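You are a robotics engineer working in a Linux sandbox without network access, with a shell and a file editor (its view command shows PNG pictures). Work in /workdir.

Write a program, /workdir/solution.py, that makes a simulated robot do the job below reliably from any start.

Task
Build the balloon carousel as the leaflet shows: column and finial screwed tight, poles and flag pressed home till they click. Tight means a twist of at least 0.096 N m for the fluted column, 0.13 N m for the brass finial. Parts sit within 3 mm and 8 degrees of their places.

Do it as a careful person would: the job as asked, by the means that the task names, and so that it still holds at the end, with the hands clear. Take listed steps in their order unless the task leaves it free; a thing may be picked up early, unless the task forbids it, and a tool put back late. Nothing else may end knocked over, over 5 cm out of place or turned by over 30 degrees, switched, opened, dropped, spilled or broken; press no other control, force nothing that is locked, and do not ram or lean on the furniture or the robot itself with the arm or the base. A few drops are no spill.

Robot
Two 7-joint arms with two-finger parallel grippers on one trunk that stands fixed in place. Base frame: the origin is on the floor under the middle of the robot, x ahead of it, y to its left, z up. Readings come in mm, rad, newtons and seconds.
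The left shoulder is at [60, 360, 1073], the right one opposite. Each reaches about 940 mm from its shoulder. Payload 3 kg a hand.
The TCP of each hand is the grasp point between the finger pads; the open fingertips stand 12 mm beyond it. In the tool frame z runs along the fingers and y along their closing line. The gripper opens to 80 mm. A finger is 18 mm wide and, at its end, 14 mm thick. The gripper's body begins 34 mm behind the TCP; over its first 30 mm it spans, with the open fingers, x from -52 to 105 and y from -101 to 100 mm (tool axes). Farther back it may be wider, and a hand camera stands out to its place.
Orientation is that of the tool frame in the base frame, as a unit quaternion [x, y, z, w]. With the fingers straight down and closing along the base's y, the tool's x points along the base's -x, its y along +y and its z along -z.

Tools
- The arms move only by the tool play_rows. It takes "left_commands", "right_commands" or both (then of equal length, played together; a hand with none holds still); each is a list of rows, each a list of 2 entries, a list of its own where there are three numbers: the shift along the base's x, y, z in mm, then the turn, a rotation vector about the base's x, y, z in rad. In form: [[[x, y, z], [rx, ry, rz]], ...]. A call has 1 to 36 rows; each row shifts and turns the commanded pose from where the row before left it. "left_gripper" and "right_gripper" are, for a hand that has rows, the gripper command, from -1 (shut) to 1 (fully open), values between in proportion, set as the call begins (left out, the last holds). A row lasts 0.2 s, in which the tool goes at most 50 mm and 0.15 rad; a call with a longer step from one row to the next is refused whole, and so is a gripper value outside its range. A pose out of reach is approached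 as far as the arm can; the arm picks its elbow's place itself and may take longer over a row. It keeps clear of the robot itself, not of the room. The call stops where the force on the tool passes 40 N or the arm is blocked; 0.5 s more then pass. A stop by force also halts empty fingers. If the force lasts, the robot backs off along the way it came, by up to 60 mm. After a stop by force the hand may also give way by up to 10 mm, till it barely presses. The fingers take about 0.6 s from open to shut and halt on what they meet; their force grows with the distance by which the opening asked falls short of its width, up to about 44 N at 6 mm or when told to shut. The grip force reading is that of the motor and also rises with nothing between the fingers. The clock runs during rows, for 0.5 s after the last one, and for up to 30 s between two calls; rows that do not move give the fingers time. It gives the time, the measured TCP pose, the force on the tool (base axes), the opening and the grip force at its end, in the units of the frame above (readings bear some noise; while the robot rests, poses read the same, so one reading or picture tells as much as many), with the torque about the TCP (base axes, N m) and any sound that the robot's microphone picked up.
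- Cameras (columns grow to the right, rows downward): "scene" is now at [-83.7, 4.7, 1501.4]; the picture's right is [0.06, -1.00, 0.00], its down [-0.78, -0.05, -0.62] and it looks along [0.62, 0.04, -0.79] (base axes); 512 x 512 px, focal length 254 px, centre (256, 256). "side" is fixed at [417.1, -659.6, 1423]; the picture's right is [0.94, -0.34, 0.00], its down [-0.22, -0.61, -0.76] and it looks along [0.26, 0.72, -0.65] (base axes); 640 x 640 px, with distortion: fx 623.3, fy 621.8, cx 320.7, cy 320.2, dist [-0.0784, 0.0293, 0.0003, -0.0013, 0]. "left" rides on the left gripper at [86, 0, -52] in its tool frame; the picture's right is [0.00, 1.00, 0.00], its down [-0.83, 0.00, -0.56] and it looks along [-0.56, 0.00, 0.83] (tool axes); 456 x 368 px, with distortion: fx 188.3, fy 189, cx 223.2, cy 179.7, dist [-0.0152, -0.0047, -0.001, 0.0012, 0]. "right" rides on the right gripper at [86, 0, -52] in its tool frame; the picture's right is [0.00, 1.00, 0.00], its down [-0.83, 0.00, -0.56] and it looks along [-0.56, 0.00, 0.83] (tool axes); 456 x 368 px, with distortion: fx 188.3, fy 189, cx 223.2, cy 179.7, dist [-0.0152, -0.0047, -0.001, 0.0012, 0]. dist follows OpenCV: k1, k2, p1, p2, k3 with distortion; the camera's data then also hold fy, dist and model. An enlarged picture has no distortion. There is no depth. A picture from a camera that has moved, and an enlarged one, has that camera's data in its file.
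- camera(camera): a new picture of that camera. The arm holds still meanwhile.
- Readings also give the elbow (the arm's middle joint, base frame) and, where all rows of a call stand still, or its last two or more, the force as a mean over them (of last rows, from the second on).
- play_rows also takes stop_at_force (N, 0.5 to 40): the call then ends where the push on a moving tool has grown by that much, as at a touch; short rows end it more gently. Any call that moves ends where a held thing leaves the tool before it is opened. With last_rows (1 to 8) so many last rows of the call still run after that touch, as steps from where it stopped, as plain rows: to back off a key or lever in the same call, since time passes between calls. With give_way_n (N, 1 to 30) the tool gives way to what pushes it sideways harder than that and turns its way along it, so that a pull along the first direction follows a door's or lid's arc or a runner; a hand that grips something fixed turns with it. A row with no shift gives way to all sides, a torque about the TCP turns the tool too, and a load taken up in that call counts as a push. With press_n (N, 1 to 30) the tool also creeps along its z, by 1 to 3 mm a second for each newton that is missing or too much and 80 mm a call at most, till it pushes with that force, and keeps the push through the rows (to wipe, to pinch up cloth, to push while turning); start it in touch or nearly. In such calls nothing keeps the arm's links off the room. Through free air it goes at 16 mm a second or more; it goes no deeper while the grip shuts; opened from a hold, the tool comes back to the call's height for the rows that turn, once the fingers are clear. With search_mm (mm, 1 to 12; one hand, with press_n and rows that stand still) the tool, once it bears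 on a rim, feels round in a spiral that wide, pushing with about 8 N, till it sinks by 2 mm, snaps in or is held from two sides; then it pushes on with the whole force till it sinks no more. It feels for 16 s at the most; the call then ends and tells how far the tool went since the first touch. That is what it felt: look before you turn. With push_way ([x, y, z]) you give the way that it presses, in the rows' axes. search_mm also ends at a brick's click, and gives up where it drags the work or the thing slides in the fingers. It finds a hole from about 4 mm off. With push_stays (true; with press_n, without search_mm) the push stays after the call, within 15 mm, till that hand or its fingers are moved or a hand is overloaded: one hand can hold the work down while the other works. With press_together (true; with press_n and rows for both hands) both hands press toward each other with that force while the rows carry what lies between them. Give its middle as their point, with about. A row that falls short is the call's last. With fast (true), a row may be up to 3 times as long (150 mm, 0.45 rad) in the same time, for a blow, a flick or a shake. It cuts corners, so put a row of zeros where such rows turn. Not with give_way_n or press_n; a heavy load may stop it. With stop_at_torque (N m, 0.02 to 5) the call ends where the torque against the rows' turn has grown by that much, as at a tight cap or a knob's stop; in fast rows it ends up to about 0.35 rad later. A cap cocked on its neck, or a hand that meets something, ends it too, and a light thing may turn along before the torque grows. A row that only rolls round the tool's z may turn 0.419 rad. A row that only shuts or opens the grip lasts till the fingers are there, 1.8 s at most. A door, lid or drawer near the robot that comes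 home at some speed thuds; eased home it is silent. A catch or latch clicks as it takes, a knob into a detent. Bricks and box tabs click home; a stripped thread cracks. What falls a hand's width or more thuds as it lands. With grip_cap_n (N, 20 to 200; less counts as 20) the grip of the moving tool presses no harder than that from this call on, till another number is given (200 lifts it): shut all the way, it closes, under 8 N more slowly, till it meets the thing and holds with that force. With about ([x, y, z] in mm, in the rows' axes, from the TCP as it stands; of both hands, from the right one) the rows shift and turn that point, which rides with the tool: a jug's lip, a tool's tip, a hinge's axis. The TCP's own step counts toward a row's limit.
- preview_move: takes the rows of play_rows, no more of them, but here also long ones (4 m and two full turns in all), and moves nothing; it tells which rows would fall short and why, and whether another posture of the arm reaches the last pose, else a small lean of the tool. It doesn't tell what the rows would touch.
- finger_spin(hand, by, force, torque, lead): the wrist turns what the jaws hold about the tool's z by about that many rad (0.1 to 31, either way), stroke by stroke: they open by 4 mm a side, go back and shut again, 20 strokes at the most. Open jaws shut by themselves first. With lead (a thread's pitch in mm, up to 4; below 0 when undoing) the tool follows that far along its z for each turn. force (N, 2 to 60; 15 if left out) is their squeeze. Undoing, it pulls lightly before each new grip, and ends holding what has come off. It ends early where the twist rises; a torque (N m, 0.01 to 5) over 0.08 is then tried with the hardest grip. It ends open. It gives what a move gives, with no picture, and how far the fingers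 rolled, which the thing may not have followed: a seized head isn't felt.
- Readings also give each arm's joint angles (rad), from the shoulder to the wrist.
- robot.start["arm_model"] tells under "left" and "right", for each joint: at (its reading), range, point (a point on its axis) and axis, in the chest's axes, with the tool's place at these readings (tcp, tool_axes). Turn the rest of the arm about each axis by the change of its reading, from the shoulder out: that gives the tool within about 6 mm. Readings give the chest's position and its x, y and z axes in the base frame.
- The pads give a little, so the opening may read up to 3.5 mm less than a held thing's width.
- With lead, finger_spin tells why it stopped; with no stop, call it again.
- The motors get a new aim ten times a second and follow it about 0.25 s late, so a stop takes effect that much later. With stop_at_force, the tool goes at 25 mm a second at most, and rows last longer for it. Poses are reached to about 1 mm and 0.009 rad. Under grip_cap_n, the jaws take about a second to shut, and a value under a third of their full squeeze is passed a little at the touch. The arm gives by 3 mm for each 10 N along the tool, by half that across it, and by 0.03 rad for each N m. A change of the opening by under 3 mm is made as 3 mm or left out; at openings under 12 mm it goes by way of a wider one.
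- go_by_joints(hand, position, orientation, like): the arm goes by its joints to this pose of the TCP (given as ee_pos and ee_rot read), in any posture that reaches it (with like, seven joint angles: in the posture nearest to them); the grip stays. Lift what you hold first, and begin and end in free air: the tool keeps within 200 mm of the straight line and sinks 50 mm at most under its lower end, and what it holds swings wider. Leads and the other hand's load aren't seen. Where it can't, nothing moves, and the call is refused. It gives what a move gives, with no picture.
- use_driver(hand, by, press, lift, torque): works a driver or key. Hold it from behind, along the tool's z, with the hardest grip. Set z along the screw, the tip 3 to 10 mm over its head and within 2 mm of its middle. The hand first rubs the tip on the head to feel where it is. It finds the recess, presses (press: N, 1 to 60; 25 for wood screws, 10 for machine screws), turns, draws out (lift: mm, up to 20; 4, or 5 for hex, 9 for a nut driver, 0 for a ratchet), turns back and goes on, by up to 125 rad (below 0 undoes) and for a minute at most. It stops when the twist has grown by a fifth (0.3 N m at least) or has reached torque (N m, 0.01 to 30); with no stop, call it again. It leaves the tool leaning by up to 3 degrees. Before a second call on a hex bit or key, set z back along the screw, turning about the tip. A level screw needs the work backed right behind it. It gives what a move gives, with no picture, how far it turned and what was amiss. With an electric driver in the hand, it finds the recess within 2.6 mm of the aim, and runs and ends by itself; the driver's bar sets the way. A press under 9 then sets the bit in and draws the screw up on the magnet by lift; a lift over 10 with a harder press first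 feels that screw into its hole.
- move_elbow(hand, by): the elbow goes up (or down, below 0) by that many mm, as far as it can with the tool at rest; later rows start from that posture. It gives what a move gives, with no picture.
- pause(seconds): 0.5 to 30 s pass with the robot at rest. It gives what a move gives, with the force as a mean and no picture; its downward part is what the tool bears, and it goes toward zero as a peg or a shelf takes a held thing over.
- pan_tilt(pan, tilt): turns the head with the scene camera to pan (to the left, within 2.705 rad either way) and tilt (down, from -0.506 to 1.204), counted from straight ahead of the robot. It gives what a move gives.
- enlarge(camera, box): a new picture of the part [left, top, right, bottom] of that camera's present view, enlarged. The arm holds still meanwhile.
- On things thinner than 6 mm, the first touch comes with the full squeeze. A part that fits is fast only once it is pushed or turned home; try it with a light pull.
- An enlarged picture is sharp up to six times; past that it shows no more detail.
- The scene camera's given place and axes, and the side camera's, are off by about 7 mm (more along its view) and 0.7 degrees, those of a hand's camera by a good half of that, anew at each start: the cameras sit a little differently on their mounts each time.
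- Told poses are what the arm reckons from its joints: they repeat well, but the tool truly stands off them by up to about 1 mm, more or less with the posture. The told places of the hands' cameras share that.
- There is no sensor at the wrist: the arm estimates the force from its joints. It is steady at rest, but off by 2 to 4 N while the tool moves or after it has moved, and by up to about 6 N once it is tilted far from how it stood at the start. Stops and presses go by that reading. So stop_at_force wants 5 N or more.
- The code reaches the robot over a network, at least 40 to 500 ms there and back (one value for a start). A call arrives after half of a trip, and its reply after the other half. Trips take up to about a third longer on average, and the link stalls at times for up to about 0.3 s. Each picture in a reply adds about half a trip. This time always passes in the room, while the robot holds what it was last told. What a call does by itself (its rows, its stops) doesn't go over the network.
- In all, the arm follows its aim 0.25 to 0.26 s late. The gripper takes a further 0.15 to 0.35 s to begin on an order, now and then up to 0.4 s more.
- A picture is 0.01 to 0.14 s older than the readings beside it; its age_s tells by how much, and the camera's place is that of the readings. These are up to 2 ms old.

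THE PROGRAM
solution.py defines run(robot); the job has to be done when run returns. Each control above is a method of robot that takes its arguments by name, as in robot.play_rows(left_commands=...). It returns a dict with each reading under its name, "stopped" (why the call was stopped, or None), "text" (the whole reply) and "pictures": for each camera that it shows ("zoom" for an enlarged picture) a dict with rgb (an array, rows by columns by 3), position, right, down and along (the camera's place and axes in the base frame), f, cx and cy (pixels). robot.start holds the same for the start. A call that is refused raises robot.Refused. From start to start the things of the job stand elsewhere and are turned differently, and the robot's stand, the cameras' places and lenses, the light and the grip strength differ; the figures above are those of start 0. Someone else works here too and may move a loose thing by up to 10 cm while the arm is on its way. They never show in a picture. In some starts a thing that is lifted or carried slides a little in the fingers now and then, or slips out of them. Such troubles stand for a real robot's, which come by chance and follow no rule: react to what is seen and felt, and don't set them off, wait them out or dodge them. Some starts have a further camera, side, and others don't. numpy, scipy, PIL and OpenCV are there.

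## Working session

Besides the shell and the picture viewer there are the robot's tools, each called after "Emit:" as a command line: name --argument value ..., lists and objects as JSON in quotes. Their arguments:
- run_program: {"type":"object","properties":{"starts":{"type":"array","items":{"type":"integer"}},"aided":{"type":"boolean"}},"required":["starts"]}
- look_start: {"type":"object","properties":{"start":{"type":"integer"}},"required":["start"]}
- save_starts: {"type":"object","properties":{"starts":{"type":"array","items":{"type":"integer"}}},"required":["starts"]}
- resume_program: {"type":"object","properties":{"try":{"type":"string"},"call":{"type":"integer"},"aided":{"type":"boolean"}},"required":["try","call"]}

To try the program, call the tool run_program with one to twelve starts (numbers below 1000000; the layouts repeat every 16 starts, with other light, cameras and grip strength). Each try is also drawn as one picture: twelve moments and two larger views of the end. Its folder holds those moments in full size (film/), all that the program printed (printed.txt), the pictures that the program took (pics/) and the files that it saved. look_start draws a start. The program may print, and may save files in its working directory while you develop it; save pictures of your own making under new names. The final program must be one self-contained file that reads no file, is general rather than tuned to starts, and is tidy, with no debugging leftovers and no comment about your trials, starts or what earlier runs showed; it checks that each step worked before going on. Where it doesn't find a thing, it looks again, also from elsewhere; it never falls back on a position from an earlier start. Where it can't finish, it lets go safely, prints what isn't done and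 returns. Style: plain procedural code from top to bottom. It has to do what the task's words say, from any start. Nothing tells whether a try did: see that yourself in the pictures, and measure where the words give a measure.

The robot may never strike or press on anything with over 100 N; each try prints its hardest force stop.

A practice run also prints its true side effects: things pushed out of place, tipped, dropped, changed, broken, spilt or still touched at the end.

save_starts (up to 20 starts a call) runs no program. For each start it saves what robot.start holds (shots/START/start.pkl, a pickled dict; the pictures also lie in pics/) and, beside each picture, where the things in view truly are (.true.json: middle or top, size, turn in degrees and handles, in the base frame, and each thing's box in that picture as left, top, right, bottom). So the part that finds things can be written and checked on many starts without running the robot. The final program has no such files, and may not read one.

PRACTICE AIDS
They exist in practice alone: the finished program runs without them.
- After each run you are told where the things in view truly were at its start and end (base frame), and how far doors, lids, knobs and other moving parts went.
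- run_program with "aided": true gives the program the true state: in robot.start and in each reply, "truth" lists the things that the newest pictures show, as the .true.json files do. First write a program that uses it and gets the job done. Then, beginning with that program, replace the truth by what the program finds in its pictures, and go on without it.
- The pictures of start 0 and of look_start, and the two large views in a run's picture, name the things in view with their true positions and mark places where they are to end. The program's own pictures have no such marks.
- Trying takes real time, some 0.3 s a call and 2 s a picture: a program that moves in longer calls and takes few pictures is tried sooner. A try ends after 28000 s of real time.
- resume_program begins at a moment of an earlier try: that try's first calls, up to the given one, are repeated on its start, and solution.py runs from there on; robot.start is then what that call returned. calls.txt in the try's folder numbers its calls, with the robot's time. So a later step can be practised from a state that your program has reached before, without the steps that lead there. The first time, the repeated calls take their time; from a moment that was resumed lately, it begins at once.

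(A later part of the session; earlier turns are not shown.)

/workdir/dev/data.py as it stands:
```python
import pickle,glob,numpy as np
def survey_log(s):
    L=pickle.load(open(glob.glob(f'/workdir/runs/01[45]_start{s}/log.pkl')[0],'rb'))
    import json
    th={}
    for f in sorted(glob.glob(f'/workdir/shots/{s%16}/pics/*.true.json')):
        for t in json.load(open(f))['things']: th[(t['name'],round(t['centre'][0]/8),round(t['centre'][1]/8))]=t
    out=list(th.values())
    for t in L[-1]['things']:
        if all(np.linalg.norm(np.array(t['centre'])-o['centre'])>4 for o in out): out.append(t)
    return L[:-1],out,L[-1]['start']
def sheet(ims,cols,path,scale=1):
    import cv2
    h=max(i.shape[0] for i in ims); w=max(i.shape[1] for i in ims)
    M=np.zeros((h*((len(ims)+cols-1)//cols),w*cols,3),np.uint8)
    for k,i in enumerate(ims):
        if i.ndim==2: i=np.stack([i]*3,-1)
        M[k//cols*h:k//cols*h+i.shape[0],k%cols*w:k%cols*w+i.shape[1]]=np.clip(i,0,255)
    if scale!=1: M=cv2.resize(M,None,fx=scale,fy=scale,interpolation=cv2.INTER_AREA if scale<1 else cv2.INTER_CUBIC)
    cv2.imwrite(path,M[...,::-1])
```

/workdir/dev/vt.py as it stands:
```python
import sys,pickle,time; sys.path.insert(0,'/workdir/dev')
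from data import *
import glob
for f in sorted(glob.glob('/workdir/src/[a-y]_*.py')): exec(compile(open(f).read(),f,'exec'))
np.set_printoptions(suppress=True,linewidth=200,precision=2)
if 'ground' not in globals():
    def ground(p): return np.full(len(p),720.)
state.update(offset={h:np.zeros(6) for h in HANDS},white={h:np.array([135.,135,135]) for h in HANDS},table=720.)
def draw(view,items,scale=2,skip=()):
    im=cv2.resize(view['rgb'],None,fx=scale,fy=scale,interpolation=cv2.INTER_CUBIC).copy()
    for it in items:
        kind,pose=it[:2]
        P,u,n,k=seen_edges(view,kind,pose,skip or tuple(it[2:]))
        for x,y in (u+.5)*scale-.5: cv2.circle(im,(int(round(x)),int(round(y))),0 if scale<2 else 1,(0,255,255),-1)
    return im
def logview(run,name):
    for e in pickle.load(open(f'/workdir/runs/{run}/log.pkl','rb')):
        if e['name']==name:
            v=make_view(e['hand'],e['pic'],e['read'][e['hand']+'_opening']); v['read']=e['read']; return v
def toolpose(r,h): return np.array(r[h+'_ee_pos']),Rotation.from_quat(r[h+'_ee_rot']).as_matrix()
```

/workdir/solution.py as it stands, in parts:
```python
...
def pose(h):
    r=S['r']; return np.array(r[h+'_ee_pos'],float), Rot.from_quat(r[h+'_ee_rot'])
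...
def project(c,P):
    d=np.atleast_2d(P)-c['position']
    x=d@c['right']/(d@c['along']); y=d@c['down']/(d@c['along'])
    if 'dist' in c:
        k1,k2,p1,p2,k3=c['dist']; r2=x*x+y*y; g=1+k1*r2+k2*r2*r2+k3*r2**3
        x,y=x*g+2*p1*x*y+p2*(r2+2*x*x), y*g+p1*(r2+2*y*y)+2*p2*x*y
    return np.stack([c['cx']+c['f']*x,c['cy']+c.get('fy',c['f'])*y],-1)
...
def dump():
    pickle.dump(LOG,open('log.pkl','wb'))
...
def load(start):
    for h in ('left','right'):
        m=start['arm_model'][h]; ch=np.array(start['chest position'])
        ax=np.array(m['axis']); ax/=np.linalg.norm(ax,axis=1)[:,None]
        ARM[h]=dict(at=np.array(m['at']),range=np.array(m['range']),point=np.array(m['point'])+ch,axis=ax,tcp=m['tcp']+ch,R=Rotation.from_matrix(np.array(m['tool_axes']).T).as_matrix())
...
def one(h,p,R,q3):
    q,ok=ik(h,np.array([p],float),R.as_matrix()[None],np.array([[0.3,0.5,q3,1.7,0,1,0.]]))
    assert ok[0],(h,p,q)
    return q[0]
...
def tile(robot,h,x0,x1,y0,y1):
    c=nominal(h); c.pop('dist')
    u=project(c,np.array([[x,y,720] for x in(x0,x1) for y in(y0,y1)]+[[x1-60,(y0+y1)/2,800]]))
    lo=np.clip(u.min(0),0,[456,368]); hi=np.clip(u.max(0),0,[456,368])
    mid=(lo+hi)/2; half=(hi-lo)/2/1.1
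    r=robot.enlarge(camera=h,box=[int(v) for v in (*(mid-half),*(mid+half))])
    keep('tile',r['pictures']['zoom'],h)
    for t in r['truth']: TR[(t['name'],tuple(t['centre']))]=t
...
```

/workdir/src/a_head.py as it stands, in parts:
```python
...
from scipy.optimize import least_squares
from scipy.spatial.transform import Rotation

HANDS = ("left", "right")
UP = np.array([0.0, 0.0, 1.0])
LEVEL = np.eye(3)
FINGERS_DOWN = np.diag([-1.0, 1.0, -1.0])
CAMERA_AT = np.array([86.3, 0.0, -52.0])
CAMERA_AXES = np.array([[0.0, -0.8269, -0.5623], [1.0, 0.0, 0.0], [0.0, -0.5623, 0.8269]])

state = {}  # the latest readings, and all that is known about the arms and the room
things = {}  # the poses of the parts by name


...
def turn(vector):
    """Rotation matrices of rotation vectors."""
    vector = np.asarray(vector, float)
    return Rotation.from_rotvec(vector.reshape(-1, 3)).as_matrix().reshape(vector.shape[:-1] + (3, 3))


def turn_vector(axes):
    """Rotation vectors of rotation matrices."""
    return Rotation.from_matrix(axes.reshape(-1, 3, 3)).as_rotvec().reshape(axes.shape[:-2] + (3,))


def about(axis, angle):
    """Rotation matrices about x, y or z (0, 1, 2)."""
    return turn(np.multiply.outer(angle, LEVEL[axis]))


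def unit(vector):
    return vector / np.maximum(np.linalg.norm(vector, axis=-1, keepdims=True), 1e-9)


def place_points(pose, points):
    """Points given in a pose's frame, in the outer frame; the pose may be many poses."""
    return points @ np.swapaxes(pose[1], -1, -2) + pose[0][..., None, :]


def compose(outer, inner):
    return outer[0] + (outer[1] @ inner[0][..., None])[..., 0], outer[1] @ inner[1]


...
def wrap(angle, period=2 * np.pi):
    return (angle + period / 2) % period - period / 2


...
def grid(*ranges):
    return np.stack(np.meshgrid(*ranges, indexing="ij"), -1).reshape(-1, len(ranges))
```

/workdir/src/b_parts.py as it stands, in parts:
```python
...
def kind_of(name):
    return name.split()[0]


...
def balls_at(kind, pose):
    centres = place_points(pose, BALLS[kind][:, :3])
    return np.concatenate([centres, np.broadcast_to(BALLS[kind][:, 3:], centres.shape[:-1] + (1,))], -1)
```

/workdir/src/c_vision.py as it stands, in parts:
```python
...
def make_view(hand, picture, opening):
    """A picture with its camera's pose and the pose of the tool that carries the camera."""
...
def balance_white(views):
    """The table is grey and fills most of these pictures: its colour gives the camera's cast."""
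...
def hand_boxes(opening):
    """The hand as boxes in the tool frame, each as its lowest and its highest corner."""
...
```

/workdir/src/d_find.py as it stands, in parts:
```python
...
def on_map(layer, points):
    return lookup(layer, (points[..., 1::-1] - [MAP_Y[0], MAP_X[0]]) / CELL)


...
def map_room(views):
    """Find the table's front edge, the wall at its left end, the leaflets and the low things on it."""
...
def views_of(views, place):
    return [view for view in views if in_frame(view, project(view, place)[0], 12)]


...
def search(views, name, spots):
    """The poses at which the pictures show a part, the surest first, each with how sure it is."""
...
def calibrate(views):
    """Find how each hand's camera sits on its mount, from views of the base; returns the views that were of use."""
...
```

```bash
cd /workdir && sed -n '/^def run/,$p' runs/012_start10/solution.py; cut -c1-200 runs/012_start10/printed.txt | tail -50; grep -n "turn\|press\|spin" runs/008_start10/printed.txt runs/007_start10/printed.txt | cut -c1-220 | head -50
```

```text
def run(robot):
    note(robot.pause(seconds=0.5))
    h='left'
    B=np.array([699,-70.3]); 
    grip(robot,h,45)
    move(robot,h,[*B,912],orient(-30)); move(robot,h,[*B,912],orient(40))
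    print('free')
    for i in range(4):
        r=note(robot.play_rows(left_commands=[[[0,0,0],[0,0,-0.03]]]*3+[ZERO]*5)); print(r['left_ft_torque'],r['left_force'],end=' ')
        r=note(robot.pause(seconds=1)); print(r['left_ft_torque'],end=' ')
        r=note(robot.pause(seconds=1)); print(r['left_ft_torque'])
    settle(robot,h,np.array([*B,906]),orient(20),3)
    r=grip(robot,h,0); show(r,h,'grip')
    for i in range(26):
        r=note(robot.play_rows(left_commands=[[[0,0,0],[0,0,-0.03]]]*3+[ZERO]*5)); 
        print(r['left_ft_torque'],r['left_force'],r['left_opening'],r['left_ee_pos'],round((pose(h)[1]*DOWN.inv()).as_euler('zyx',degrees=True)[0],1),[(k,v[0]) for k,v in yaws(robot,h).items()],[l for l in r['text'].split('\n') if 'heard' in l])
    r=note(robot.pause(seconds=1)); show(r,h,'before lift'); print(r['text'])
    move(robot,h,pose(h)[0]+[0,0,20]); r=note(robot.pause(seconds=1)); show(r,h,'lift')
    move(robot,h,pose(h)[0]+[0,0,-5]); r=note(robot.pause(seconds=1)); show(r,h,'lift')
    move(robot,h,pose(h)[0]+[-60,20,0]); r=note(robot.pause(seconds=1)); show(r,h,'lift')
    r=move(robot,h,pose(h)[0]+[0,0,-20],step=2,stop_at_force=8); show(r,h,'down')
    grip(robot,h,45)
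    move(robot,h,pose(h)[0]+[0,0,80]); r=note(robot.pause(seconds=1)); show(r,h,'free')
[0.06, -0.13, 0.13] [0.4, 1.1, -1.4] 23.4 [699.5, -69.3, 905.1] -15.5 [('l base', 60.0), ('column', -80.0), ('finial', -82.0)] []
[-0.09, 0.19, -0.02] [-1.4, -3.0, -3.4] 23.4 [697.9, -71.8, 905.6] -21.0 [('l base', 54.0), ('column', -85.0), ('finial', -88.0)] []
[0.13, -0.03, -0.11] [-3.4, 0.3, -2.7] 23.4 [698.5, -69.8, 905.5] -26.0 [('l base', 49.0), ('column', -90.0), ('finial', -93.0)] []
[0.07, -0.16, -0.06] [0.9, 0.2, -3.7] 23.4 [699.2, -69.7, 905.2] -31.2 [('l base', 44.0), ('column', -95.0), ('finial', -98.0)] []
[0.13, -0.05, -0.03] [-4.4, 0.3, -2.4] 23.4 [698.7, -69.9, 905.3] -36.5 [('l base', 39.0), ('column', -100.0), ('finial', -103.0)] []
[-0.09, 0.1, 0.02] [-0.3, -1.4, -5.0] 23.4 [698.5, -70.5, 905.1] -41.4 [('l base', 34.0), ('column', -105.0), ('finial', -108.0)] []
[-0.07, 0.01, 0.13] [-1.5, 2.1, -4.3] 23.4 [698.9, -69.7, 905.2] -46.4 [('l base', 30.0), ('column', -110.0), ('finial', -113.0)] []
[-0.01, 0.18, -0.03] [-0.4, -2.9, -4.9] 23.4 [698.1, -71.1, 905.2] -52.0 [('l base', 24.0), ('column', -115.0), ('finial', -119.0)] []
[0.06, -0.04, -0.11] [-2.8, 1.4, -5.4] 23.4 [699.3, -69.0, 905.4] -57.0 [('l base', 19.0), ('column', -120.0), ('finial', -124.0)] []
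[0.1, -0.08, -0.13] [2.0, -1.7, -6.0] 23.4 [699.2, -70.9, 905.4] -62.3 [('l base', 14.0), ('column', -125.0), ('finial', -129.0)] []
[0.21, 0.02, -0.07] [-3.3, -0.8, -3.8] 23.4 [698.0, -70.4, 905.4] -67.2 [('l base', 9.0), ('column', -130.0), ('finial', -134.0)] []
[0.17, -0.12, 0.06] [-1.0, 1.0, -4.1] 23.4 [698.9, -69.5, 904.9] -72.2 [('l base', 4.0), ('column', -135.0), ('finial', -139.0)] []
[0.01, 0.03, -0.01] [-4.0, -2.1, -4.3] 23.4 [698.4, -70.9, 905.1] -77.5 [('l base', -1.0), ('column', -140.0), ('finial', -144.0)] []
[-0.16, -0.09, 0.06] [1.1, -0.4, -4.5] 23.4 [699.1, -70.2, 905.2] -83.0 [('l base', -6.0), ('column', -146.0), ('finial', -150.0)] []
[-0.05, -0.05, 0.07] [-2.1, 0.3, -4.4] 23.4 [698.6, -70.2, 905.1] -87.9 [('l base', -11.0), ('column', -150.0), ('finial', -155.0)] []
[0.09, -0.01, 0.11] [-0.9, 0.3, -3.9] 23.4 [699.1, -69.7, 905.1] -93.0 [('l base', -15.0), ('column', -155.0), ('finial', -160.0)] []
[0.11, 0.15, 0.04] [-1.8, -2.0, -3.3] 23.4 [697.9, -70.5, 905.0] -98.2 [('l base', -20.0), ('column', -160.0), ('finial', -165.0)] []
[-0.07, -0.03, -0.08] [2.3, -0.7, -3.9] 23.4 [699.4, -70.1, 905.2] -103.6 [('l base', -26.0), ('column', -165.0), ('finial', -170.0)] []
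[0.07, -0.1, 0.08] [-2.4, 1.1, -3.4] 23.4 [698.7, -69.9, 905.1] -108.6 [('l base', -30.0), ('column', -170.0), ('finial', -175.0)] []
[0.05, 0.0, 0.0] [-1.1, -0.3, -3.1] 23.4 [699.1, -70.2, 905.1] -113.6 [('l base', -35.0), ('column', -174.0), ('finial', 180.0)] []
before lift t 767.4 [699.1, -70.2, 905.1] [0.837, 0.548, 0.0, -0.001] F [-1.1, -0.3, -2.8] T [0.05, -0.02, -0.03] op 23.4 37.6 ['stops so far: 2, the hardest at 53 N']
time: 767.4
left_ee_pos: [699.1, -70.2, 905.1]
left_ee_rot: [0.837, 0.548, 0.0, -0.001]
left_force: [-1.1, -0.3, -2.8]
left_mean force: [-1.2, -0.31, -3.02]
left_ft_torque: [0.05, -0.02, -0.03]
left_opening: 23.4
left_grip_force: 37.6
left_joint angles: [0.4, 0.935, 0.319, 1.096, -0.281, 1.15, -1.274]
left_elbow: [327.0, 218.9, 1197.0]
right_ee_pos: [451.2, -419.3, 1030.2]
right_ee_rot: [-0.004, 1.0, -0.003, 0.001]
right_force: [-1.0, 0.7, -1.3]
right_mean force: [-1.01, 0.74, -1.27]
right_ft_torque: [-0.01, -0.1, -0.07]
right_opening: 45.1
right_grip_force: 0.0
right_joint angles: [-0.681, -0.476, 0.52, 2.606, 0.274, 0.972, -0.375]
right_elbow: [23.0, -276.9, 1387.1]
chest position: [-0.0, 0.0, 1073.0]
chest axes: [[1.0, 0.0, -0.0001], [0.0, 1.0, 0.0], [0.0001, 0.0, 1.0]]
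head pan, tilt: [-0.106, 0.654]
stops so far: 2, the hardest at 53 N
lift t 769.7 [699.3, -70.2, 926.5] [0.838, 0.546, -0.001, -0.001] F [0.0, -0.8, -13.9] T [0.02, 0.14, -0.17] op 23.4 37.3 ['stops so far: 2, the hardest at 53 N']
lift t 772.1 [698.8, -70.0, 921.8] [0.838, 0.546, -0.001, -0.001] F [-1.1, -1.0, -13.0] T [-0.02, -0.02, 0.05] op 23.4 38.1 ['stops so far: 2, the hardest at 53 N']
lift t 775.4 [638.8, -50.8, 921.3] [0.838, 0.546, -0.001, -0.001] F [-2.2, -0.5, -13.9] T [0.0, -0.17, -0.2] op 23.4 37.4 ['stops so far: 2, the hardest at 53 N']
STOP stopped in row 10 (left hand): the force on the tool changed by as much as was asked; the commanded pose now lies on the row's line, as far along as the tool got
down t 778.2 [639.5, -51.0, 905.2] [0.838, 0.546, 0.0, -0.001] F [-1.3, 0.2, -11.2] T [-0.08, -0.1, -0.11] op 23.1 37.9 ['stops so far: 2, the hardest at 53 N', "stopped in row 10 (left hand): the for
free t 782.7 [638.5, -49.8, 984.2] [0.838, 0.546, 0.0, -0.001] F [-0.7, -0.6, 1.4] T [0.0, 0.05, -0.12] op 45.1 0.1 ['stops so far: 2, the hardest at 53 N']
runs/008_start10/printed.txt:43:press t 197.2 [657.4, -89.9, 866.0] [0.844, -0.537, 0.002, -0.004] F [-10.9, -6.0, 27.6] T [-0.09, -0.27, -0.07] op 4.9 38.3 ['heard: snap']
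runs/008_start10/printed.txt:57:press t 219.4 [720.3, -111.7, 866.4] [-0.216, 0.976, 0.003, 0.004] F [-5.7, -0.8, 27.2] T [-0.01, -0.12, -0.04] op 4.9 38.2 ['heard: snap']
runs/008_start10/printed.txt:71:press t 241.4 [743.6, -50.2, 870.5] [0.842, -0.539, 0.004, -0.002] F [-3.8, -2.8, 26.4] T [-0.08, 0.16, -0.01] op 4.9 37.7 ['heard: snap']
runs/007_start10/printed.txt:4:press t 98.0 [697.4, -72.3, 866.9] [-0.088, 0.996, -0.001, 0.002] F [-9.2, 4.0, 25.3] T [0.21, 0.11, -0.08] op 22.8 38.2 []
runs/007_start10/printed.txt:5:turn t 99.3 [697.4, -72.3, 866.8] [-0.03, 1.0, -0.002, 0.003] F [-8.0, 4.0, 26.4] T [0.21, 0.31, -0.04] op 22.8 37.9 []
runs/007_start10/printed.txt:7:turn t 100.8 [697.4, -72.3, 866.8] [0.031, 1.0, -0.002, 0.002] F [-8.5, 4.5, 25.8] T [0.28, 0.25, 0.05] op 22.8 37.6 []
runs/007_start10/printed.txt:9:turn t 102.2 [697.4, -72.3, 866.8] [0.092, 0.996, -0.002, 0.002] F [-8.1, 3.7, 24.1] T [-0.04, 0.27, -0.04] op 22.8 38.2 []
runs/007_start10/printed.txt:11:turn t 103.7 [697.4, -72.2, 866.7] [0.15, 0.989, -0.002, 0.003] F [-5.1, 1.9, 23.5] T [0.03, 0.34, -0.04] op 22.8 38.0 []
runs/007_start10/printed.txt:13:turn t 105.2 [697.6, -72.3, 866.7] [0.208, 0.978, -0.002, 0.003] F [-10.0, 5.9, 25.0] T [-0.29, -0.02, -0.02] op 22.8 38.4 []
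runs/007_start10/printed.txt:15:turn t 106.7 [697.6, -72.3, 866.7] [0.266, 0.964, -0.003, 0.003] F [-5.7, 5.7, 26.8] T [-0.08, 0.33, 0.1] op 22.8 38.4 []
runs/007_start10/printed.txt:17:turn t 108.1 [697.7, -72.3, 866.7] [0.321, 0.947, -0.002, 0.005] F [-7.3, 6.2, 25.5] T [-0.24, 0.19, 0.26] op 22.8 38.2 []
runs/007_start10/printed.txt:19:turn t 109.6 [698.4, -73.0, 866.7] [0.376, 0.926, -0.003, 0.01] F [-5.3, 4.6, 23.6] T [-0.37, 0.01, 0.15] op 22.8 38.1 []
runs/007_start10/printed.txt:21:turn t 111.0 [698.6, -73.3, 866.7] [0.43, 0.903, -0.004, 0.011] F [-5.8, 3.6, 23.1] T [-0.13, 0.02, 0.25] op 22.4 37.8 []
runs/007_start10/printed.txt:23:turn t 112.5 [698.8, -73.7, 866.7] [0.482, 0.876, -0.004, 0.01] F [-6.0, 1.2, 24.6] T [-0.19, 0.09, 0.43] op 22.8 37.8 []
runs/007_start10/printed.txt:25:turn t 114.0 [698.7, -74.0, 866.7] [0.534, 0.846, -0.005, 0.011] F [-3.2, -0.2, 24.4] T [-0.07, 0.1, 0.44] op 22.8 38.5 []
runs/007_start10/printed.txt:27:turn t 115.4 [698.5, -74.0, 866.7] [0.587, 0.81, -0.002, 0.008] F [-3.6, -0.3, 24.5] T [0.05, 0.1, 0.33] op 22.8 38.2 []
runs/007_start10/printed.txt:29:turn t 116.9 [698.3, -74.2, 866.7] [0.635, 0.772, -0.002, 0.008] F [-2.8, 0.1, 25.5] T [0.02, 0.12, 0.19] op 22.4 38.2 []
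runs/007_start10/printed.txt:31:turn t 118.3 [698.1, -74.4, 866.8] [0.677, 0.736, -0.001, 0.009] F [-6.0, 1.5, 25.3] T [0.01, -0.04, 0.42] op 22.4 38.2 []
runs/007_start10/printed.txt:33:turn t 119.8 [697.9, -74.4, 866.8] [0.72, 0.694, -0.001, 0.009] F [-5.9, -0.9, 26.1] T [0.0, 0.1, 0.45] op 22.8 38.5 []
runs/007_start10/printed.txt:35:turn t 121.3 [697.6, -74.4, 866.8] [0.762, 0.648, 0.0, 0.007] F [-5.5, 1.0, 25.3] T [-0.14, 0.19, 0.31] op 22.8 38.2 []
runs/007_start10/printed.txt:37:turn t 122.7 [697.3, -74.2, 866.8] [0.801, 0.599, 0.001, 0.006] F [-7.4, 2.2, 25.0] T [0.01, 0.03, 0.25] op 22.8 38.5 []
runs/007_start10/printed.txt:39:turn t 124.2 [697.1, -74.2, 866.8] [0.832, 0.554, 0.0, 0.005] F [-9.9, 1.2, 25.5] T [-0.02, 0.08, 0.45] op 22.4 38.1 []
runs/007_start10/printed.txt:41:turn t 125.7 [697.4, -73.2, 866.9] [0.863, 0.505, 0.001, 0.004] F [-6.2, 4.4, 24.1] T [-0.04, 0.17, 0.59] op 22.8 37.7 []
runs/007_start10/printed.txt:43:turn t 127.1 [697.2, -73.2, 866.9] [0.893, 0.449, -0.001, 0.004] F [-10.7, 6.6, 25.3] T [-0.11, 0.04, 0.46] op 22.8 37.3 []
runs/007_start10/printed.txt:45:turn t 128.6 [697.2, -72.3, 866.9] [0.919, 0.394, 0.002, 0.003] F [-8.1, 4.7, 24.8] T [0.16, 0.27, 0.34] op 22.8 37.8 []
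runs/007_start10/printed.txt:47:turn t 130.1 [697.0, -72.2, 866.9] [0.942, 0.336, 0.0, 0.003] F [-10.8, 4.6, 25.3] T [0.23, 0.1, 0.2] op 22.8 37.7 []
```

```bash
cd /workdir && cut -c1-250 runs/014_start16/calls.txt; python3 - <<'E'
import sys; sys.path.insert(0,'dev')
from data import *
L,T,st=survey_log(21)
sheet([e['pic']['rgb'] for e in L],4,'/tmp/m2.png',0.75)
print([(round(e['pic']['f']),round(e['pic']['cx']),round(e['pic']['cy'])) for e in L])
print(st['arm_model']['right']['axis'],st['arm_model']['right']['range'])
for s in range(16,32):
    L,T,st=survey_log(s)
    print(s%16,[(t['name'][-6:],t['centre'],t['yaw'],t['tilt']) for t in T if t['name'] in('little flag','brass finial','carousel base')], [round(L[i]['pic']['f']) for i in (0,1)])
E
```

```text
1 1.6 s go_by_joints
2 2.0 s enlarge
3 2.6 s enlarge
4 5.0 s go_by_joints
5 5.4 s enlarge
6 5.9 s enlarge
7 6.4 s enlarge
8 8.8 s go_by_joints
9 11.5 s go_by_joints
10 11.9 s enlarge
11 12.5 s enlarge
12 13.1 s enlarge
13 16.7 s go_by_joints
14 19.4 s go_by_joints
15 19.8 s enlarge
16 20.5 s enlarge
[(188, 223, 180), (188, 223, 180), (444, 303, 277), (441, 24, 277), (435, -32, 277), (443, 303, 277), (429, 555, 277), (370, -42, 329), (383, 233, 329), (365, 496, 327), (393, 438, 310), (403, 127, 312)]
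[[0.0, 0.0, 1.0], [-0.2558, 0.9667, 0.0], [-0.0778, -0.0206, 0.9968], [-0.3396, 0.9405, -0.0071], [0.7895, 0.281, -0.5457], [-0.3355, 0.942, -0.0003], [0.0006, -0.0001, -1.0]] [[-2.86234, 2.86234], [-1.72788, 1.72788], [-2.86234, 2.86234], [0.10472, 3.03687], [-2.86234, 2.86234], [-0.57596, 3.12414], [-3.64774, 2.07694]]
0 [('l base', [713.0, -12.0, 747.0], -6.0, 0), ('finial', [834.0, -14.0, 734.0], 165.0, 0), ('e flag', [810.0, 392.0, 726.0], 93.0, 102)] [188, 188]
1 [('l base', [808.0, 82.0, 747.0], -2.0, 0), ('finial', [689.0, 103.0, 734.0], -54.0, 0), ('e flag', [849.0, 270.0, 726.0], -120.0, 102)] [188, 188]
2 [('l base', [678.0, 9.0, 747.0], 118.0, 0), ('finial', [793.0, 425.0, 734.0], 109.0, 0), ('e flag', [717.0, 398.0, 726.0], -82.0, 102)] [188, 188]
3 [('l base', [751.0, 111.0, 747.0], 179.0, 0), ('finial', [859.0, 237.0, 734.0], -145.0, 0), ('e flag', [849.0, 319.0, 725.0], -118.0, 92)] [188, 188]
4 [('l base', [762.0, 10.0, 747.0], -138.0, 0), ('finial', [620.0, 79.0, 734.0], -136.0, 0), ('e flag', [872.0, 340.0, 726.0], 102.0, 102)] [188, 188]
5 [('l base', [720.0, -30.0, 747.0], -89.0, 0), ('finial', [805.0, 156.0, 734.0], -117.0, 0), ('e flag', [883.0, 276.0, 726.0], 82.0, 102)] [188, 188]
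6 [('l base', [650.0, 38.0, 747.0], 84.0, 0), ('finial', [568.0, 240.0, 734.0], -88.0, 0), ('e flag', [795.0, 279.0, 725.0], -77.0, 92)] [188, 188]
7 [('l base', [670.0, -9.0, 747.0], 127.0, 0), ('finial', [703.0, 400.0, 734.0], 134.0, 0), ('e flag', [689.0, 311.0, 725.0], 87.0, 92)] [188, 188]
8 [('l base', [745.0, -24.0, 747.0], 37.0, 0), ('finial', [763.0, 363.0, 736.0], 16.0, 43), ('e flag', [724.0, 188.0, 725.0], 133.0, 92)] [188, 188]
9 [('l base', [719.0, 69.0, 747.0], 179.0, 0), ('finial', [694.0, 372.0, 734.0], 42.0, 0), ('e flag', [585.0, 100.0, 725.0], -124.0, 92)] [188, 188]
10 [('l base', [697.0, -72.0, 747.0], 73.0, 0), ('finial', [716.0, 205.0, 734.0], -23.0, 0), ('e flag', [696.0, 122.0, 725.0], 155.0, 92)] [188, 188]
11 [('l base', [624.0, 30.0, 747.0], -94.0, 0), ('finial', [753.0, 405.0, 734.0], -35.0, 0), ('e flag', [733.0, 181.0, 726.0], -10.0, 102)] [188, 188]
12 [('l base', [774.0, 94.0, 747.0], 61.0, 0), ('finial', [851.0, 317.0, 734.0], -170.0, 0), ('e flag', [764.0, 444.0, 726.0], 37.0, 102)] [188, 188]
13 [('l base', [711.0, 89.0, 747.0], 54.0, 0), ('finial', [568.0, 261.0, 734.0], 21.0, 0), ('e flag', [668.0, 253.0, 726.0], -54.0, 102)] [188, 188]
14 [('l base', [660.0, 58.0, 747.0], -24.0, 0), ('finial', [831.0, 426.0, 734.0], -57.0, 0), ('e flag', [625.0, 191.0, 725.0], -159.0, 92)] [188, 188]
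15 [('l base', [737.0, 60.0, 747.0], -91.0, 0), ('finial', [779.0, 200.0, 734.0], 153.0, 0), ('e flag', [544.0, 183.0, 726.0], -164.0, 102)] [188, 188]
```

View /tmp/m2.png

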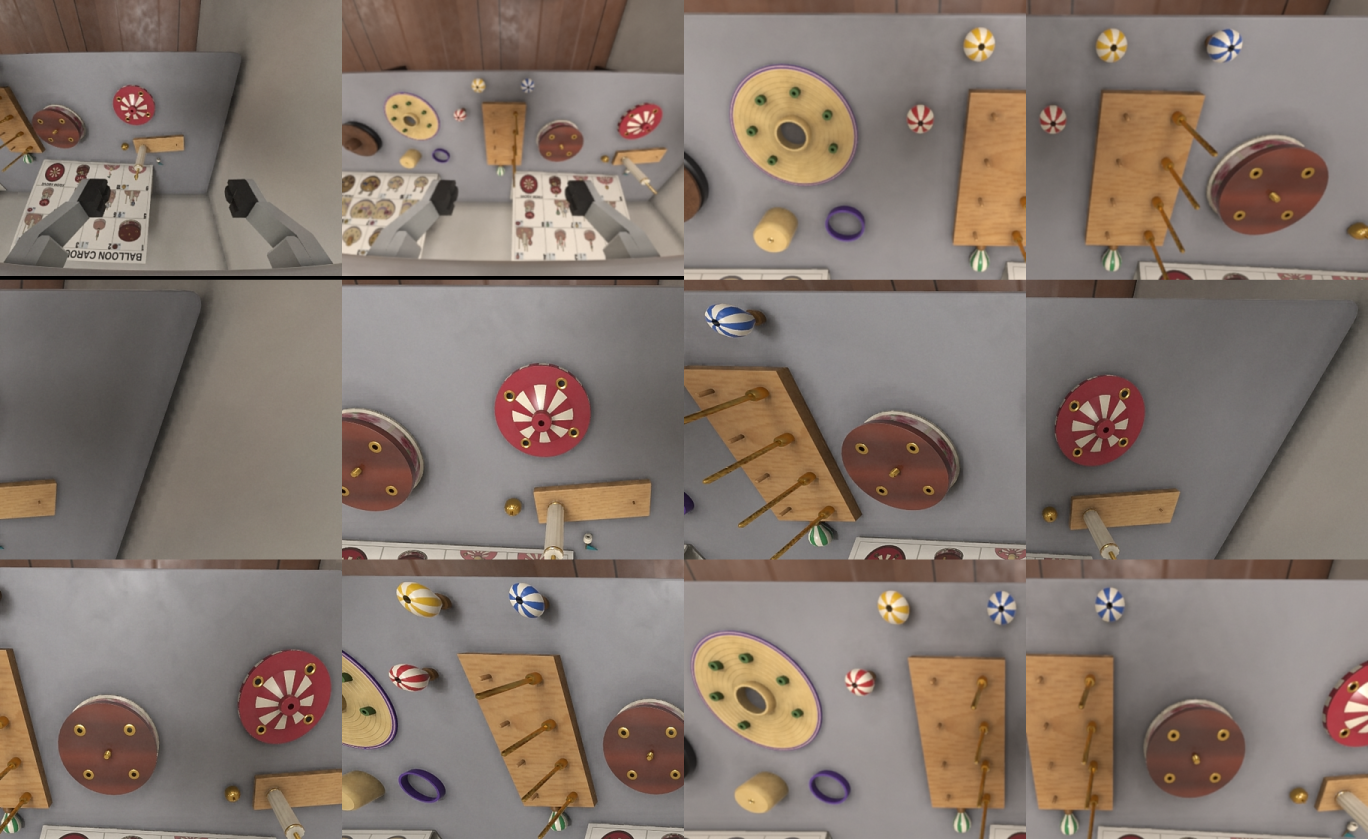

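```bash
cd /workdir && cat > src/e_arms.py <<'E'


# ---------------------------------------------------------------- the arms

def read_arms(start):
    chest = (np.array(start["chest position"]), np.array(start["chest axes"]).T)
    for hand in HANDS:
        model = {key: np.array(value, float) for key, value in start["arm_model"][hand].items()}
        arms[hand] = dict(at=model["at"], range=model["range"], point=place_points(chest, model["point"]),
                          axis=unit(model["axis"] @ chest[1].T),
                          tool=compose(chest, (model["tcp"], turn(turn_vector(model["tool_axes"].T)))))


def arm_chain(hand, joints):
    """For many sets of joint angles: the tool's poses, and a point on each joint's axis and that axis."""
    arm = arms[hand]
    link, points, axes = (np.zeros((len(joints), 3)), np.tile(LEVEL, (len(joints), 1, 1))), [], []
    for point, axis, angle in zip(arm["point"], arm["axis"], (joints - arm["at"]).T):
        points.append(link[0] + link[1] @ point)
        axes.append(link[1] @ axis)
        turned = link[1] @ turn(np.outer(angle, axis))
        link = (points[-1] - turned @ point, turned)
    return compose(link, arm["tool"]), np.stack(points, 1), np.stack(axes, 1)


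def solve_joints(hand, poses, joints):
    """Joint angles that reach the poses, sought from the given ones with the elbow's swivel kept; and which do."""
    low, high = arms[hand]["range"].T + [[0.08], [-0.08]]
    low[3] = 0.6
    joints, active = joints.copy(), np.arange(len(joints))
    for _ in range(25):
        tool, points, axes = arm_chain(hand, joints[active])
        miss = np.concatenate([(poses[0][active] - tool[0]) / 300,
                               turn_vector(poses[1][active] @ tool[1].transpose(0, 2, 1))], 1)
        slopes = np.concatenate([np.cross(axes, tool[0][:, None] - points) / 300, axes], 2)
        slopes[:, 2] = 0
        step = (slopes @ np.linalg.solve(slopes.transpose(0, 2, 1) @ slopes + 1e-3 * np.eye(6), miss[..., None]))[..., 0]
        joints[active] += step / np.maximum(1, np.abs(step[:, :6]).max(1, keepdims=True) / 0.4)
        joints[:, :6] = np.clip(joints[:, :6], low[:6], high[:6])
        active = active[np.abs(miss).max(1) > 1e-3]
        if not len(active):
            break
    middle = (low[6] + high[6]) / 2
    joints[:, 6] = wrap(joints[:, 6] - middle) + middle
    reached = (joints[:, 6] > low[6]) & (joints[:, 6] < high[6])
    reached[active] = False
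    return joints, reached


def arm_balls(tool, points, axes):
    """An arm from its shoulder to its flange as balls, for many postures."""
    shoulder, upper, elbow, wrist = (points[:, joint] for joint in (0, 2, 3, 5))
    hinge, side, fingers = axes[:, 3], axes[:, 5], tool[1][:, :, 2]
    back = axes[:, 4] * np.sign((axes[:, 4] * (elbow - wrist)).sum(1, keepdims=True))
    balls = [(shoulder + 0.7 * (upper - shoulder), 65), (elbow + 52 * hinge, 65), (elbow - 52 * hinge, 65),
             (wrist + 330 * back, 62), (wrist + 260 * back, 60), (wrist + 180 * back + 45 * side, 50),
             (wrist + 95 * back + 75 * side, 48), (wrist + 80 * side, 56), (wrist - 5 * side, 54),
             (tool[0] - 245 * fingers, 50), (tool[0] - 200 * fingers, 50), (tool[0] - 140 * fingers, 52)]
    return np.stack([np.column_stack([centre, np.full(len(centre), radius)]) for centre, radius in balls], 1)


def obstacles(hand, near, reach, skip):
    """The parts, the leaflets and the other arm as balls, as far as they are within reach of some places."""
    other = HANDS[1 - HANDS.index(hand)]
    chain = arm_chain(other, joints_of(other)[None])
    gripper = place_points(chain[0], np.array([[0, -65, -65], [0, 0, -65], [0, 65, -65], [85, 0, -65], [0, 0, -15]]))[0]
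    balls = [balls_at(kind_of(name), pose) for name, pose in things.items() if name not in skip]
    balls = np.concatenate(balls + [state["sheet"], arm_balls(*chain)[0] + [0, 0, 0, 15],
                                    np.column_stack([gripper, np.full(5, 68)])])
    return balls[cKDTree(near.reshape(-1, 3)).query(balls[:, :3])[0] < reach + balls[:, 3]]


def ball_gap(balls, others):
    """For each set of balls, the least gap to other balls and to the wall."""
    gap = state["wall"] - (balls[..., 1] + balls[..., 3]).max(1)
    for ball in balls.transpose(1, 0, 2) if len(others) else ():
        gap = np.minimum(gap, (cdist(ball[:, :3], others[:, :3]) - others[:, 3]).min(1) - ball[:, 3])
    return gap


def hand_gap(hand, tool, opening, skip=()):
    """For many poses of the tool, the least gap between the hand and anything else."""
    boxes = hand_boxes(opening)
    corners = place_points(tool, np.concatenate([grid(*zip(low, high)) for low, high in boxes]))
    over = corners[..., 2] - state["table"] - on_map(state["heights"], corners)
    gap = np.minimum(2 * over.min(1), state["wall"] - corners[..., 1].max(1))
    balls = obstacles(hand, tool[0], 185, skip).astype(np.float32)
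    if len(balls):
        local = ((balls[:, :3] - tool[0][:, None]) @ tool[1]).astype(np.float32)
        for low, high in boxes.astype(np.float32):
            outside = local - np.clip(local, low, high)
            gap = np.minimum(gap, (np.sqrt(np.einsum("nmi,nmi->nm", outside, outside)) - balls[:, 3]).min(1))
    return gap


def arm_gap(hand, joints, skip=()):
    """For many postures, the least gap between the arm and anything else, less a margin."""
    balls = arm_balls(*arm_chain(hand, joints))
    over = (balls[..., 2] - balls[..., 3]).min(1) - state["table"] - 30
    return np.minimum(ball_gap(balls, obstacles(hand, balls[..., :3], 110, skip)), over) - 6


def load_gap(hand, tool, load):
    """For many poses of the tool, the least gap between the part that it holds and anything else."""
    balls = balls_at(kind_of(load["name"]), compose(tool, load["pose"]))
    over = balls[..., 2] - balls[..., 3] - state["table"] - on_map(state["heights"], balls[..., :3])
    return np.minimum(ball_gap(balls, obstacles(hand, balls[..., :3], 50, [load["name"]])), over.min(1))


def rank_postures(hand, tool, opening, skip=(), least=2.0):
    """For many poses of the tool, the best posture of the arm and its cost, which is infinite where there is none."""
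    gap = hand_gap(hand, tool, opening, skip)
    shoulder = arms[hand]["point"][0]
    free = np.flatnonzero((gap > least) & (np.linalg.norm(tool[0] - shoulder, axis=1) < 1000))
    best, costs = np.zeros((len(gap), 7)), np.full(len(gap), np.inf)
    for swivel in (0.0, -0.5, 0.5, -1.0) if len(free) else ():
        seeds = np.tile([0, 0.5, swivel, 1.7, 0, 1.0, 0], (len(free), 1))
        bearing = np.arctan2(*(tool[0][free] - shoulder)[:, 1::-1].T)
        seeds[:, 0] = bearing * arms[hand]["axis"][0, 2] - 0.7 * swivel
        joints, reached = solve_joints(hand, (tool[0][free], tool[1][free]), seeds)
        room = np.minimum(arm_gap(hand, joints, skip), 40)
        slack = np.abs(joints[..., None] - arms[hand]["range"]).min((1, 2))
        cost = (0.3 * abs(swivel) + 5 / np.maximum(room, 0.1) + 5 / np.minimum(gap[free], 25)
                + 3 * np.maximum(0.5 - slack, 0) + 3 * np.maximum(0.9 - joints[:, 3], 0)
                + 5 * np.maximum(0.4 - joints[:, 5], 0) + 0.3 * np.maximum(np.abs(joints[:, 4]) - 1, 0)
                + 0.04 * np.abs(joints[:, 6] - joints_of(hand)[6]))
        better = reached & (room > 0) & (cost < costs[free])
        best[free[better]], costs[free[better]] = joints[better], cost[better]
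    return best, costs


def between(start, end):
    """Postures on the straight way between two, at short steps."""
    return np.linspace(start, end, 2 + int(np.abs((end - start) * [1, 1, 1, 1, 0.5, 0.5, 0.3]).max() / 0.012))


def route(hand, goal, opening, load):
    """Postures that lead up, across and down again to a goal without touching anything; None if there are none."""
    skip = [load["name"]] if load else []

    def gaps(joints):
        tool = arm_chain(hand, joints)[0]
        gap = np.minimum(hand_gap(hand, tool, opening, skip), arm_gap(hand, joints, skip) + 12)
        return np.minimum(gap, load_gap(hand, tool, load)) if load else gap

    lifts = np.array([0, 20, 45, 75, 110, 150, 200, 260])
    ladders = []
    for end in (joints_of(hand), goal):
        ends = np.tile(end, (len(lifts), 1))
        place, axes = arm_chain(hand, ends)[0]
        inward = unit((arms[hand]["point"][0] - place) * [1, 1, 0]) * np.maximum(lifts - 110, 0)[:, None] * 0.5
        rungs = solve_joints(hand, (place + np.outer(lifts, UP) + inward, axes), ends)[0]
        rungs[:, 6] = end[6] + wrap(rungs[:, 6] - end[6])
        gap = gaps(rungs)
        usable = np.logical_and.accumulate(gap > min(gap[0] - 3, 5))
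        ladders.append([(lift, rung) for lift, rung, good in zip(lifts, rungs, usable) if good])
    ways = sorted(((up + down, start, end) for up, start in ladders[0] for down, end in ladders[1]),
                  key=lambda way: way[0])
    for margin in (18, 8, 3):
        for _, start, end in ways:
            path = between(start, end)[::2]
            place = arm_chain(hand, path)[0][0]
            astray = not load and margin > 8 and np.linalg.norm((place[0] - place[-1])[:2]) > 70
            if not (astray and place[:, 2].min() < state["table"] + 185) and gaps(path).min() > margin:
                return [joints_of(hand), start, end, goal]
    return None


# ---------------------------------------------------------------- moving

STILL = [[0.0, 0.0, 0.0], [0.0, 0.0, 0.0]]


def note(reply):
    state["reading"] = reply
    return reply


def tool_pose(hand):
    reading = state["reading"]
    return np.array(reading[f"{hand}_ee_pos"]), Rotation.from_quat(reading[f"{hand}_ee_rot"]).as_matrix()


def joints_of(hand):
    return np.array(state["reading"][f"{hand}_joint angles"])


def opening_of(hand):
    return state["reading"][f"{hand}_opening"]


def play(robot, hand, rows, **options):
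    return note(robot.play_rows(**{f"{hand}_commands": np.asarray(rows, float).tolist()}, **options))


def grip(robot, hand, opening, **options):
    """Drive the jaws to an opening, and tell the one that they come to."""
    play(robot, hand, [STILL], **{f"{hand}_gripper": float(np.clip(opening / 40 - 1, -1, 1))}, **options)
    return opening_of(hand)


def shift(robot, hand, way, swing=(0, 0, 0), step=20, **options):
    """Shift and turn the tool along a straight line."""
    count = int(np.clip(np.ceil(max(np.linalg.norm(way) / step, np.linalg.norm(swing) / 0.12)), 1, 36))
    return play(robot, hand, [[np.divide(way, count), np.divide(swing, count)]] * count, **options)


def move(robot, hand, pose, **options):
    place, axes = tool_pose(hand)
    return shift(robot, hand, pose[0] - place, turn_vector(pose[1] @ axes.T), **options)


def go_by_joints(robot, hand, joints):
    place, axes = arm_chain(hand, joints[None])[0]
    return note(robot.go_by_joints(hand=hand, position=place[0].tolist(), like=joints.tolist(),
                                   orientation=Rotation.from_matrix(axes[0]).as_quat().tolist()))


def sweep(robot, hand, start, end):
    """Follow the straight way between two postures gently, by rows."""
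    place, axes = arm_chain(hand, between(start, end))[0]
    steps = np.maximum(np.linalg.norm(np.diff(place, axis=0), axis=1) / 30,
                       np.linalg.norm(turn_vector(axes[1:] @ axes[:-1].transpose(0, 2, 1)), axis=1) / 0.1)
    gone = np.r_[0, np.cumsum(steps)]
    picks = np.minimum(np.searchsorted(gone, np.linspace(0, gone[-1], 2 + int(gone[-1]))[1:]), len(gone) - 1)
    now = tool_pose(hand)
    place, axes = np.concatenate([[now[0]], place[picks]]), np.concatenate([[now[1]], axes[picks]])
    return play(robot, hand, np.stack([np.diff(place, axis=0), turn_vector(axes[1:] @ axes[:-1].transpose(0, 2, 1))], 1))


def travel(robot, hand, goal, load=None):
    """Bring an arm to a posture; raises Setback if there is no free way or something stops it."""
    way = route(hand, goal, opening_of(hand), load)
    if way is None:
        raise Setback(f"the {hand} arm has no free way")
    for leg, (start, end) in enumerate(zip(way, way[1:])):
        gentle = bool(load) or leg != 1
        size = np.abs(end - start) * ([1.2, 1.2, 1.2, 1.2, 1.2, 1.2, 0.8] if gentle else [1, 1, 1, 1, 0.6, 0.6, 0.3])
        stops = np.linspace(start, end, 2 + int(size.max()))
        for first, last in zip(stops, stops[1:]) if size.max() > 0.002 else ():
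            reply = sweep(robot, hand, first, last) if gentle else go_by_joints(robot, hand, last)
            if not reply["stopped"] and np.abs(joints_of(hand) - last).max() > 0.15:
                reply = go_by_joints(robot, hand, last)
            if reply["stopped"]:
                raise Setback(reply["stopped"])


def reach_one(robot, hand, tool, extra=0.0):
    """Bring an empty hand to the handiest of many poses; tells whether it can reach one."""
    joints, costs = rank_postures(hand, tool, opening_of(hand), least=8)
    if np.isfinite(costs).any():
        travel(robot, hand, joints[np.argmin(costs + extra)])
    return np.isfinite(costs).any()


def park(robot, hand):
    """Take an arm back from the table, out of the other one's way."""
    place = np.array([390, 260 if hand == "left" else -380, 1130.0])
    if np.linalg.norm(tool_pose(hand)[0] - place) > 20:
        reach_one(robot, hand, (place[None], FINGERS_DOWN[None]))


def take_turn(robot, hand):
    park(robot, HANDS[1 - HANDS.index(hand)])
E
python3 - <<'E'
s=open('/workdir/src/a_head.py').read()
s=s.replace("from scipy.spatial.transform import Rotation\n","from scipy.spatial import cKDTree\nfrom scipy.spatial.distance import cdist\nfrom scipy.spatial.transform import Rotation\n")
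s=s.replace('''state = {}  # the latest readings, and all that is known about the arms and the room
things = {}  # the poses of the parts by name
''','''state = {}  # the latest readings, and all that is known about the cameras and the room
arms = {}  # the joints of each arm
things = {}  # the poses of the parts by name
seats = {}  # the poses of the parts that are on the carousel, in the base's frame


class Setback(Exception):
    """A step did not go as it should have."""
''')
open('/workdir/src/a_head.py','w').write(s)
E
cat > src/f_look.py <<'E'


# ---------------------------------------------------------------- looking

# the hand, its place, and how far to the left (in pixels) its pictures are aimed
VIEWPOINTS = (("right", (580, -300, 1080), 0), ("right", (620, -110, 1080), -20),
              ("left", (580, 220, 1080), 30), ("left", (620, 50, 1080), 25))
ZOOM_HEIGHT = 373 / 456


def enlarge(robot, hand, centre, half):
    """An enlarged view from a hand's camera, of a box given by its middle and half its width."""
    frame = np.array(state["lens"][hand]["rgb"].shape[1::-1])
    half = np.minimum(np.array([half, half * ZOOM_HEIGHT]), frame / 2)
    centre = np.clip(centre, half, frame - half)
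    reply = robot.enlarge(camera=hand, box=[int(edge) for edge in (*(centre - half), *(centre + half))])
    return make_view(hand, reply["pictures"]["zoom"], opening_of(hand))


def snap(robot, hand, points, margin):
    """An enlarged view that shows some points with a margin round them."""
    lens = state["lens"][hand]
    wide = dict(hand=hand, told=compose(tool_pose(hand), (CAMERA_AT, CAMERA_AXES)), f=lens["f"],
                centre=np.array([lens["cx"], lens["cy"]]))
    pixels, depth = project(wide, points)
    margin = margin * lens["f"] / depth[:, None]
    low, high = (pixels - margin).min(0), (pixels + margin).max(0)
    return enlarge(robot, hand, (low + high) / 2, max(34, *((high - low) / [2.2, 2.2 * ZOOM_HEIGHT])))


def snap_part(robot, hand, name, pose, margin):
    balls = balls_at(kind_of(name), pose)
    return snap(robot, hand, balls[:, :3], balls[:, 3:] + margin)


def aim_camera(robot, hand, point, distance, bearing, lean):
    """Point a hand's camera at a place, from about the given tool heading and lean of the view."""
    off = grid(np.arange(-3, 4) * 0.25, [-0.4, -0.2, 0, 0.2, 0.4], [0, 35, 80])
    axes = about(2, bearing + off[:, 0]) @ about(1, np.arcsin(-CAMERA_AXES[0, 2]) - lean - off[:, 1]) @ FINGERS_DOWN
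    eye = point - (axes @ CAMERA_AXES[:, 2]) * (distance + off[:, 2:])
    return reach_one(robot, hand, (eye - axes @ CAMERA_AT, axes), np.abs(off) @ [2, 2, 0.015])


def survey(robot):
    """Pictures of the whole table from four places."""
    views = []
    for hand, place, aside in VIEWPOINTS:
        take_turn(robot, hand)
        grip(robot, hand, 80)
        if reach_one(robot, hand, (np.array([place], float), FINGERS_DOWN[None])):
            for row in (110, 205):
                for column in (-66, 66):
                    views.append(enlarge(robot, hand, (state["lens"][hand]["cx"] + aside + column, row), 70))
    return views


def circle_base(robot):
    """Pictures of the base from several sides, by both hands."""
    views = []
    for hand, side in (("left", 1), ("right", -1)):
        take_turn(robot, hand)
        for bearing, lean in ((0.9, 0.6), (-0.3, 0.85), (-1.4, 0.5), (-2.6, 0.45), (-3.3, 0.1)):
            if aim_camera(robot, hand, things["base"][0] + 40 * UP, 240, side * bearing, lean):
                views.append(snap_part(robot, hand, "base", things["base"], 16))
    return views


def begin(robot):
    """Forget all, and take the room to be tight until it has been seen."""
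    note(robot.start)
    read_arms(robot.start)
    things.clear()
    seats.clear()
    blank = np.zeros((len(MAP_X), len(MAP_Y)))
    state.update(offset={hand: np.zeros(6) for hand in HANDS}, lens=robot.start["pictures"], table=0.0, boards=blank,
                 heights=blank, sheet=np.zeros((0, 4)),
                 wall=max(tool_pose("left")[0][1] + 150, arms["left"]["point"][0][1] + 90))
E
cat > dev/build.py <<'E'
import sys,glob
dev=sys.argv[1:]
s=''.join(open(f).read() for f in sorted(glob.glob('/workdir/src/[a-y]_*.py')))
for f in dev: s+='\n\n'+open(f).read()
open('/workdir/solution.py','w').write(s); compile(s,'s','exec'); print(len(s.splitlines()),'lines')
E
cat > dev/x_cal.py <<'E'
import pickle,time
def run(robot):
    begin(robot); state['wall']=480
    T={}
    for t in robot.start['truth']: T[(t['name'],tuple(t['centre']))]=t
    V=survey(robot)
    keep=lambda V:[{k:v[k] for k in ('hand','rgb','f','told','opening','centre','tool')} for v in V]
    state['white']={h:balance_white([v for v in V if v['hand']==h]) for h in HANDS}
    t0=time.process_time()
    f=search(V,'base',grid(np.arange(500,950,10),np.arange(-400,450,10),np.arange(640,860,15)))
    things['base']=f[0][0]
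    calibrate(views_of(V,things['base'][0]+42*UP)); map_room(V)
    print(things['base'][0],f[0][1],state['wall'],time.process_time()-t0)
    state['heights']=state['boards']*0+160
    state['wall']=max(state['wall'],440)
    C=circle_base(robot)
    print(len(C),time.process_time()-t0,state['reading']['time'])
    pickle.dump(dict(V=keep(V),C=keep(C),start={k:v for k,v in robot.start.items() if k!='pictures'}),open('log.pkl','wb'))
E
python3 - <<'E'
import sys; sys.path.insert(0,'/workdir/dev')
exec(open('/workdir/dev/vt.py').read())
class R: pass
for s in (0,8,10,12):
    r=R(); r.start=pickle.load(open(f'/workdir/shots/{s}/start.pkl','rb')); begin(r)
    for h in HANDS:
        b=arm_balls(*arm_chain(h,joints_of(h)[None]))[0]
        print(s,h,state['wall'],(b[:,1]+b[:,3]).round())
    for h,p,_ in VIEWPOINTS:
        t0=time.time();print(rank_postures(h,(np.array([p],float),FINGERS_DOWN[None]),80),time.time()-t0)
E
```

```text
0 left 450.0 [433. 468. 366. 392. 378. 398. 411. 407. 322. 305. 305. 307.]
0 right 450.0 [-301. -228. -327. -251. -236. -184. -136. -100. -183. -156. -156. -154.]
(array([[ 0.11, -0.08,  0.  ,  2.14, -0.  ,  1.08,  0.11]]), array([0.33])) 0.007948160171508789
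(array([[ 0.42,  0.19,  0.  ,  1.8 , -0.  ,  1.15,  0.42]]), array([0.33])) 0.00791168212890625
(array([[0., 0., 0., 0., 0., 0., 0.]]), array([inf])) 0.006600856781005859
(array([[ 0.51,  0.28,  0.  ,  1.68, -0.  ,  1.19,  0.51]]), array([0.34])) 0.007012605667114258
8 left 450.076 [424. 447. 348. 368. 346. 357. 360. 347. 264. 237. 237. 239.]
8 right 450.076 [-310. -341. -412. -449. -489. -511. -539. -579. -639. -704. -704. -702.]
(array([[ 0.12, -0.08,  0.  ,  2.14,  0.  ,  1.08,  0.11]]), array([0.36])) 0.007553577423095703
(array([[0.42, 0.19, 0.  , 1.8 , 0.  , 1.15, 0.42]]), array([0.37])) 0.007178783416748047
(array([[0., 0., 0., 0., 0., 0., 0.]]), array([inf])) 0.007702350616455078
(array([[ 0.51,  0.27,  0.  ,  1.68, -0.  ,  1.19,  0.51]]), array([0.33])) 0.010449647903442383
10 left 449.976 [416. 441. 340. 364. 346. 362. 371. 363. 279. 256. 256. 258.]
10 right 449.976 [-294. -237. -341. -287. -286. -248. -216. -199. -286. -280. -280. -278.]
(array([[ 0.12, -0.08,  0.  ,  2.14,  0.  ,  1.08,  0.11]]), array([0.33])) 0.007482051849365234
(array([[0.42, 0.19, 0.  , 1.8 , 0.  , 1.15, 0.42]]), array([0.34])) 0.0073931217193603516
(array([[0., 0., 0., 0., 0., 0., 0.]]), array([inf])) 0.007076740264892578
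(array([[0.51, 0.27, 0.  , 1.68, 0.  , 1.19, 0.51]]), array([0.33])) 0.006991386413574219
12 left 511.9 [425. 477. 373. 423. 421. 456. 484. 498. 411. 412. 412. 414.]
12 right 511.9 [-295. -220. -318. -244. -226. -170. -119.  -79. -161. -132. -132. -130.]
(array([[ 0.12, -0.08,  0.  ,  2.14, -0.  ,  1.08,  0.11]]), array([0.33])) 0.007318019866943359
(array([[ 0.42,  0.19,  0.  ,  1.8 , -0.  ,  1.15,  0.42]]), array([0.33])) 0.006933450698852539
(array([[ 0.26, -0.03,  0.  ,  2.09, -0.  ,  1.09,  0.26]]), array([0.34])) 0.007153749465942383
(array([[0., 0., 0., 0., 0., 0., 0.]]), array([inf])) 0.0008280277252197266
```

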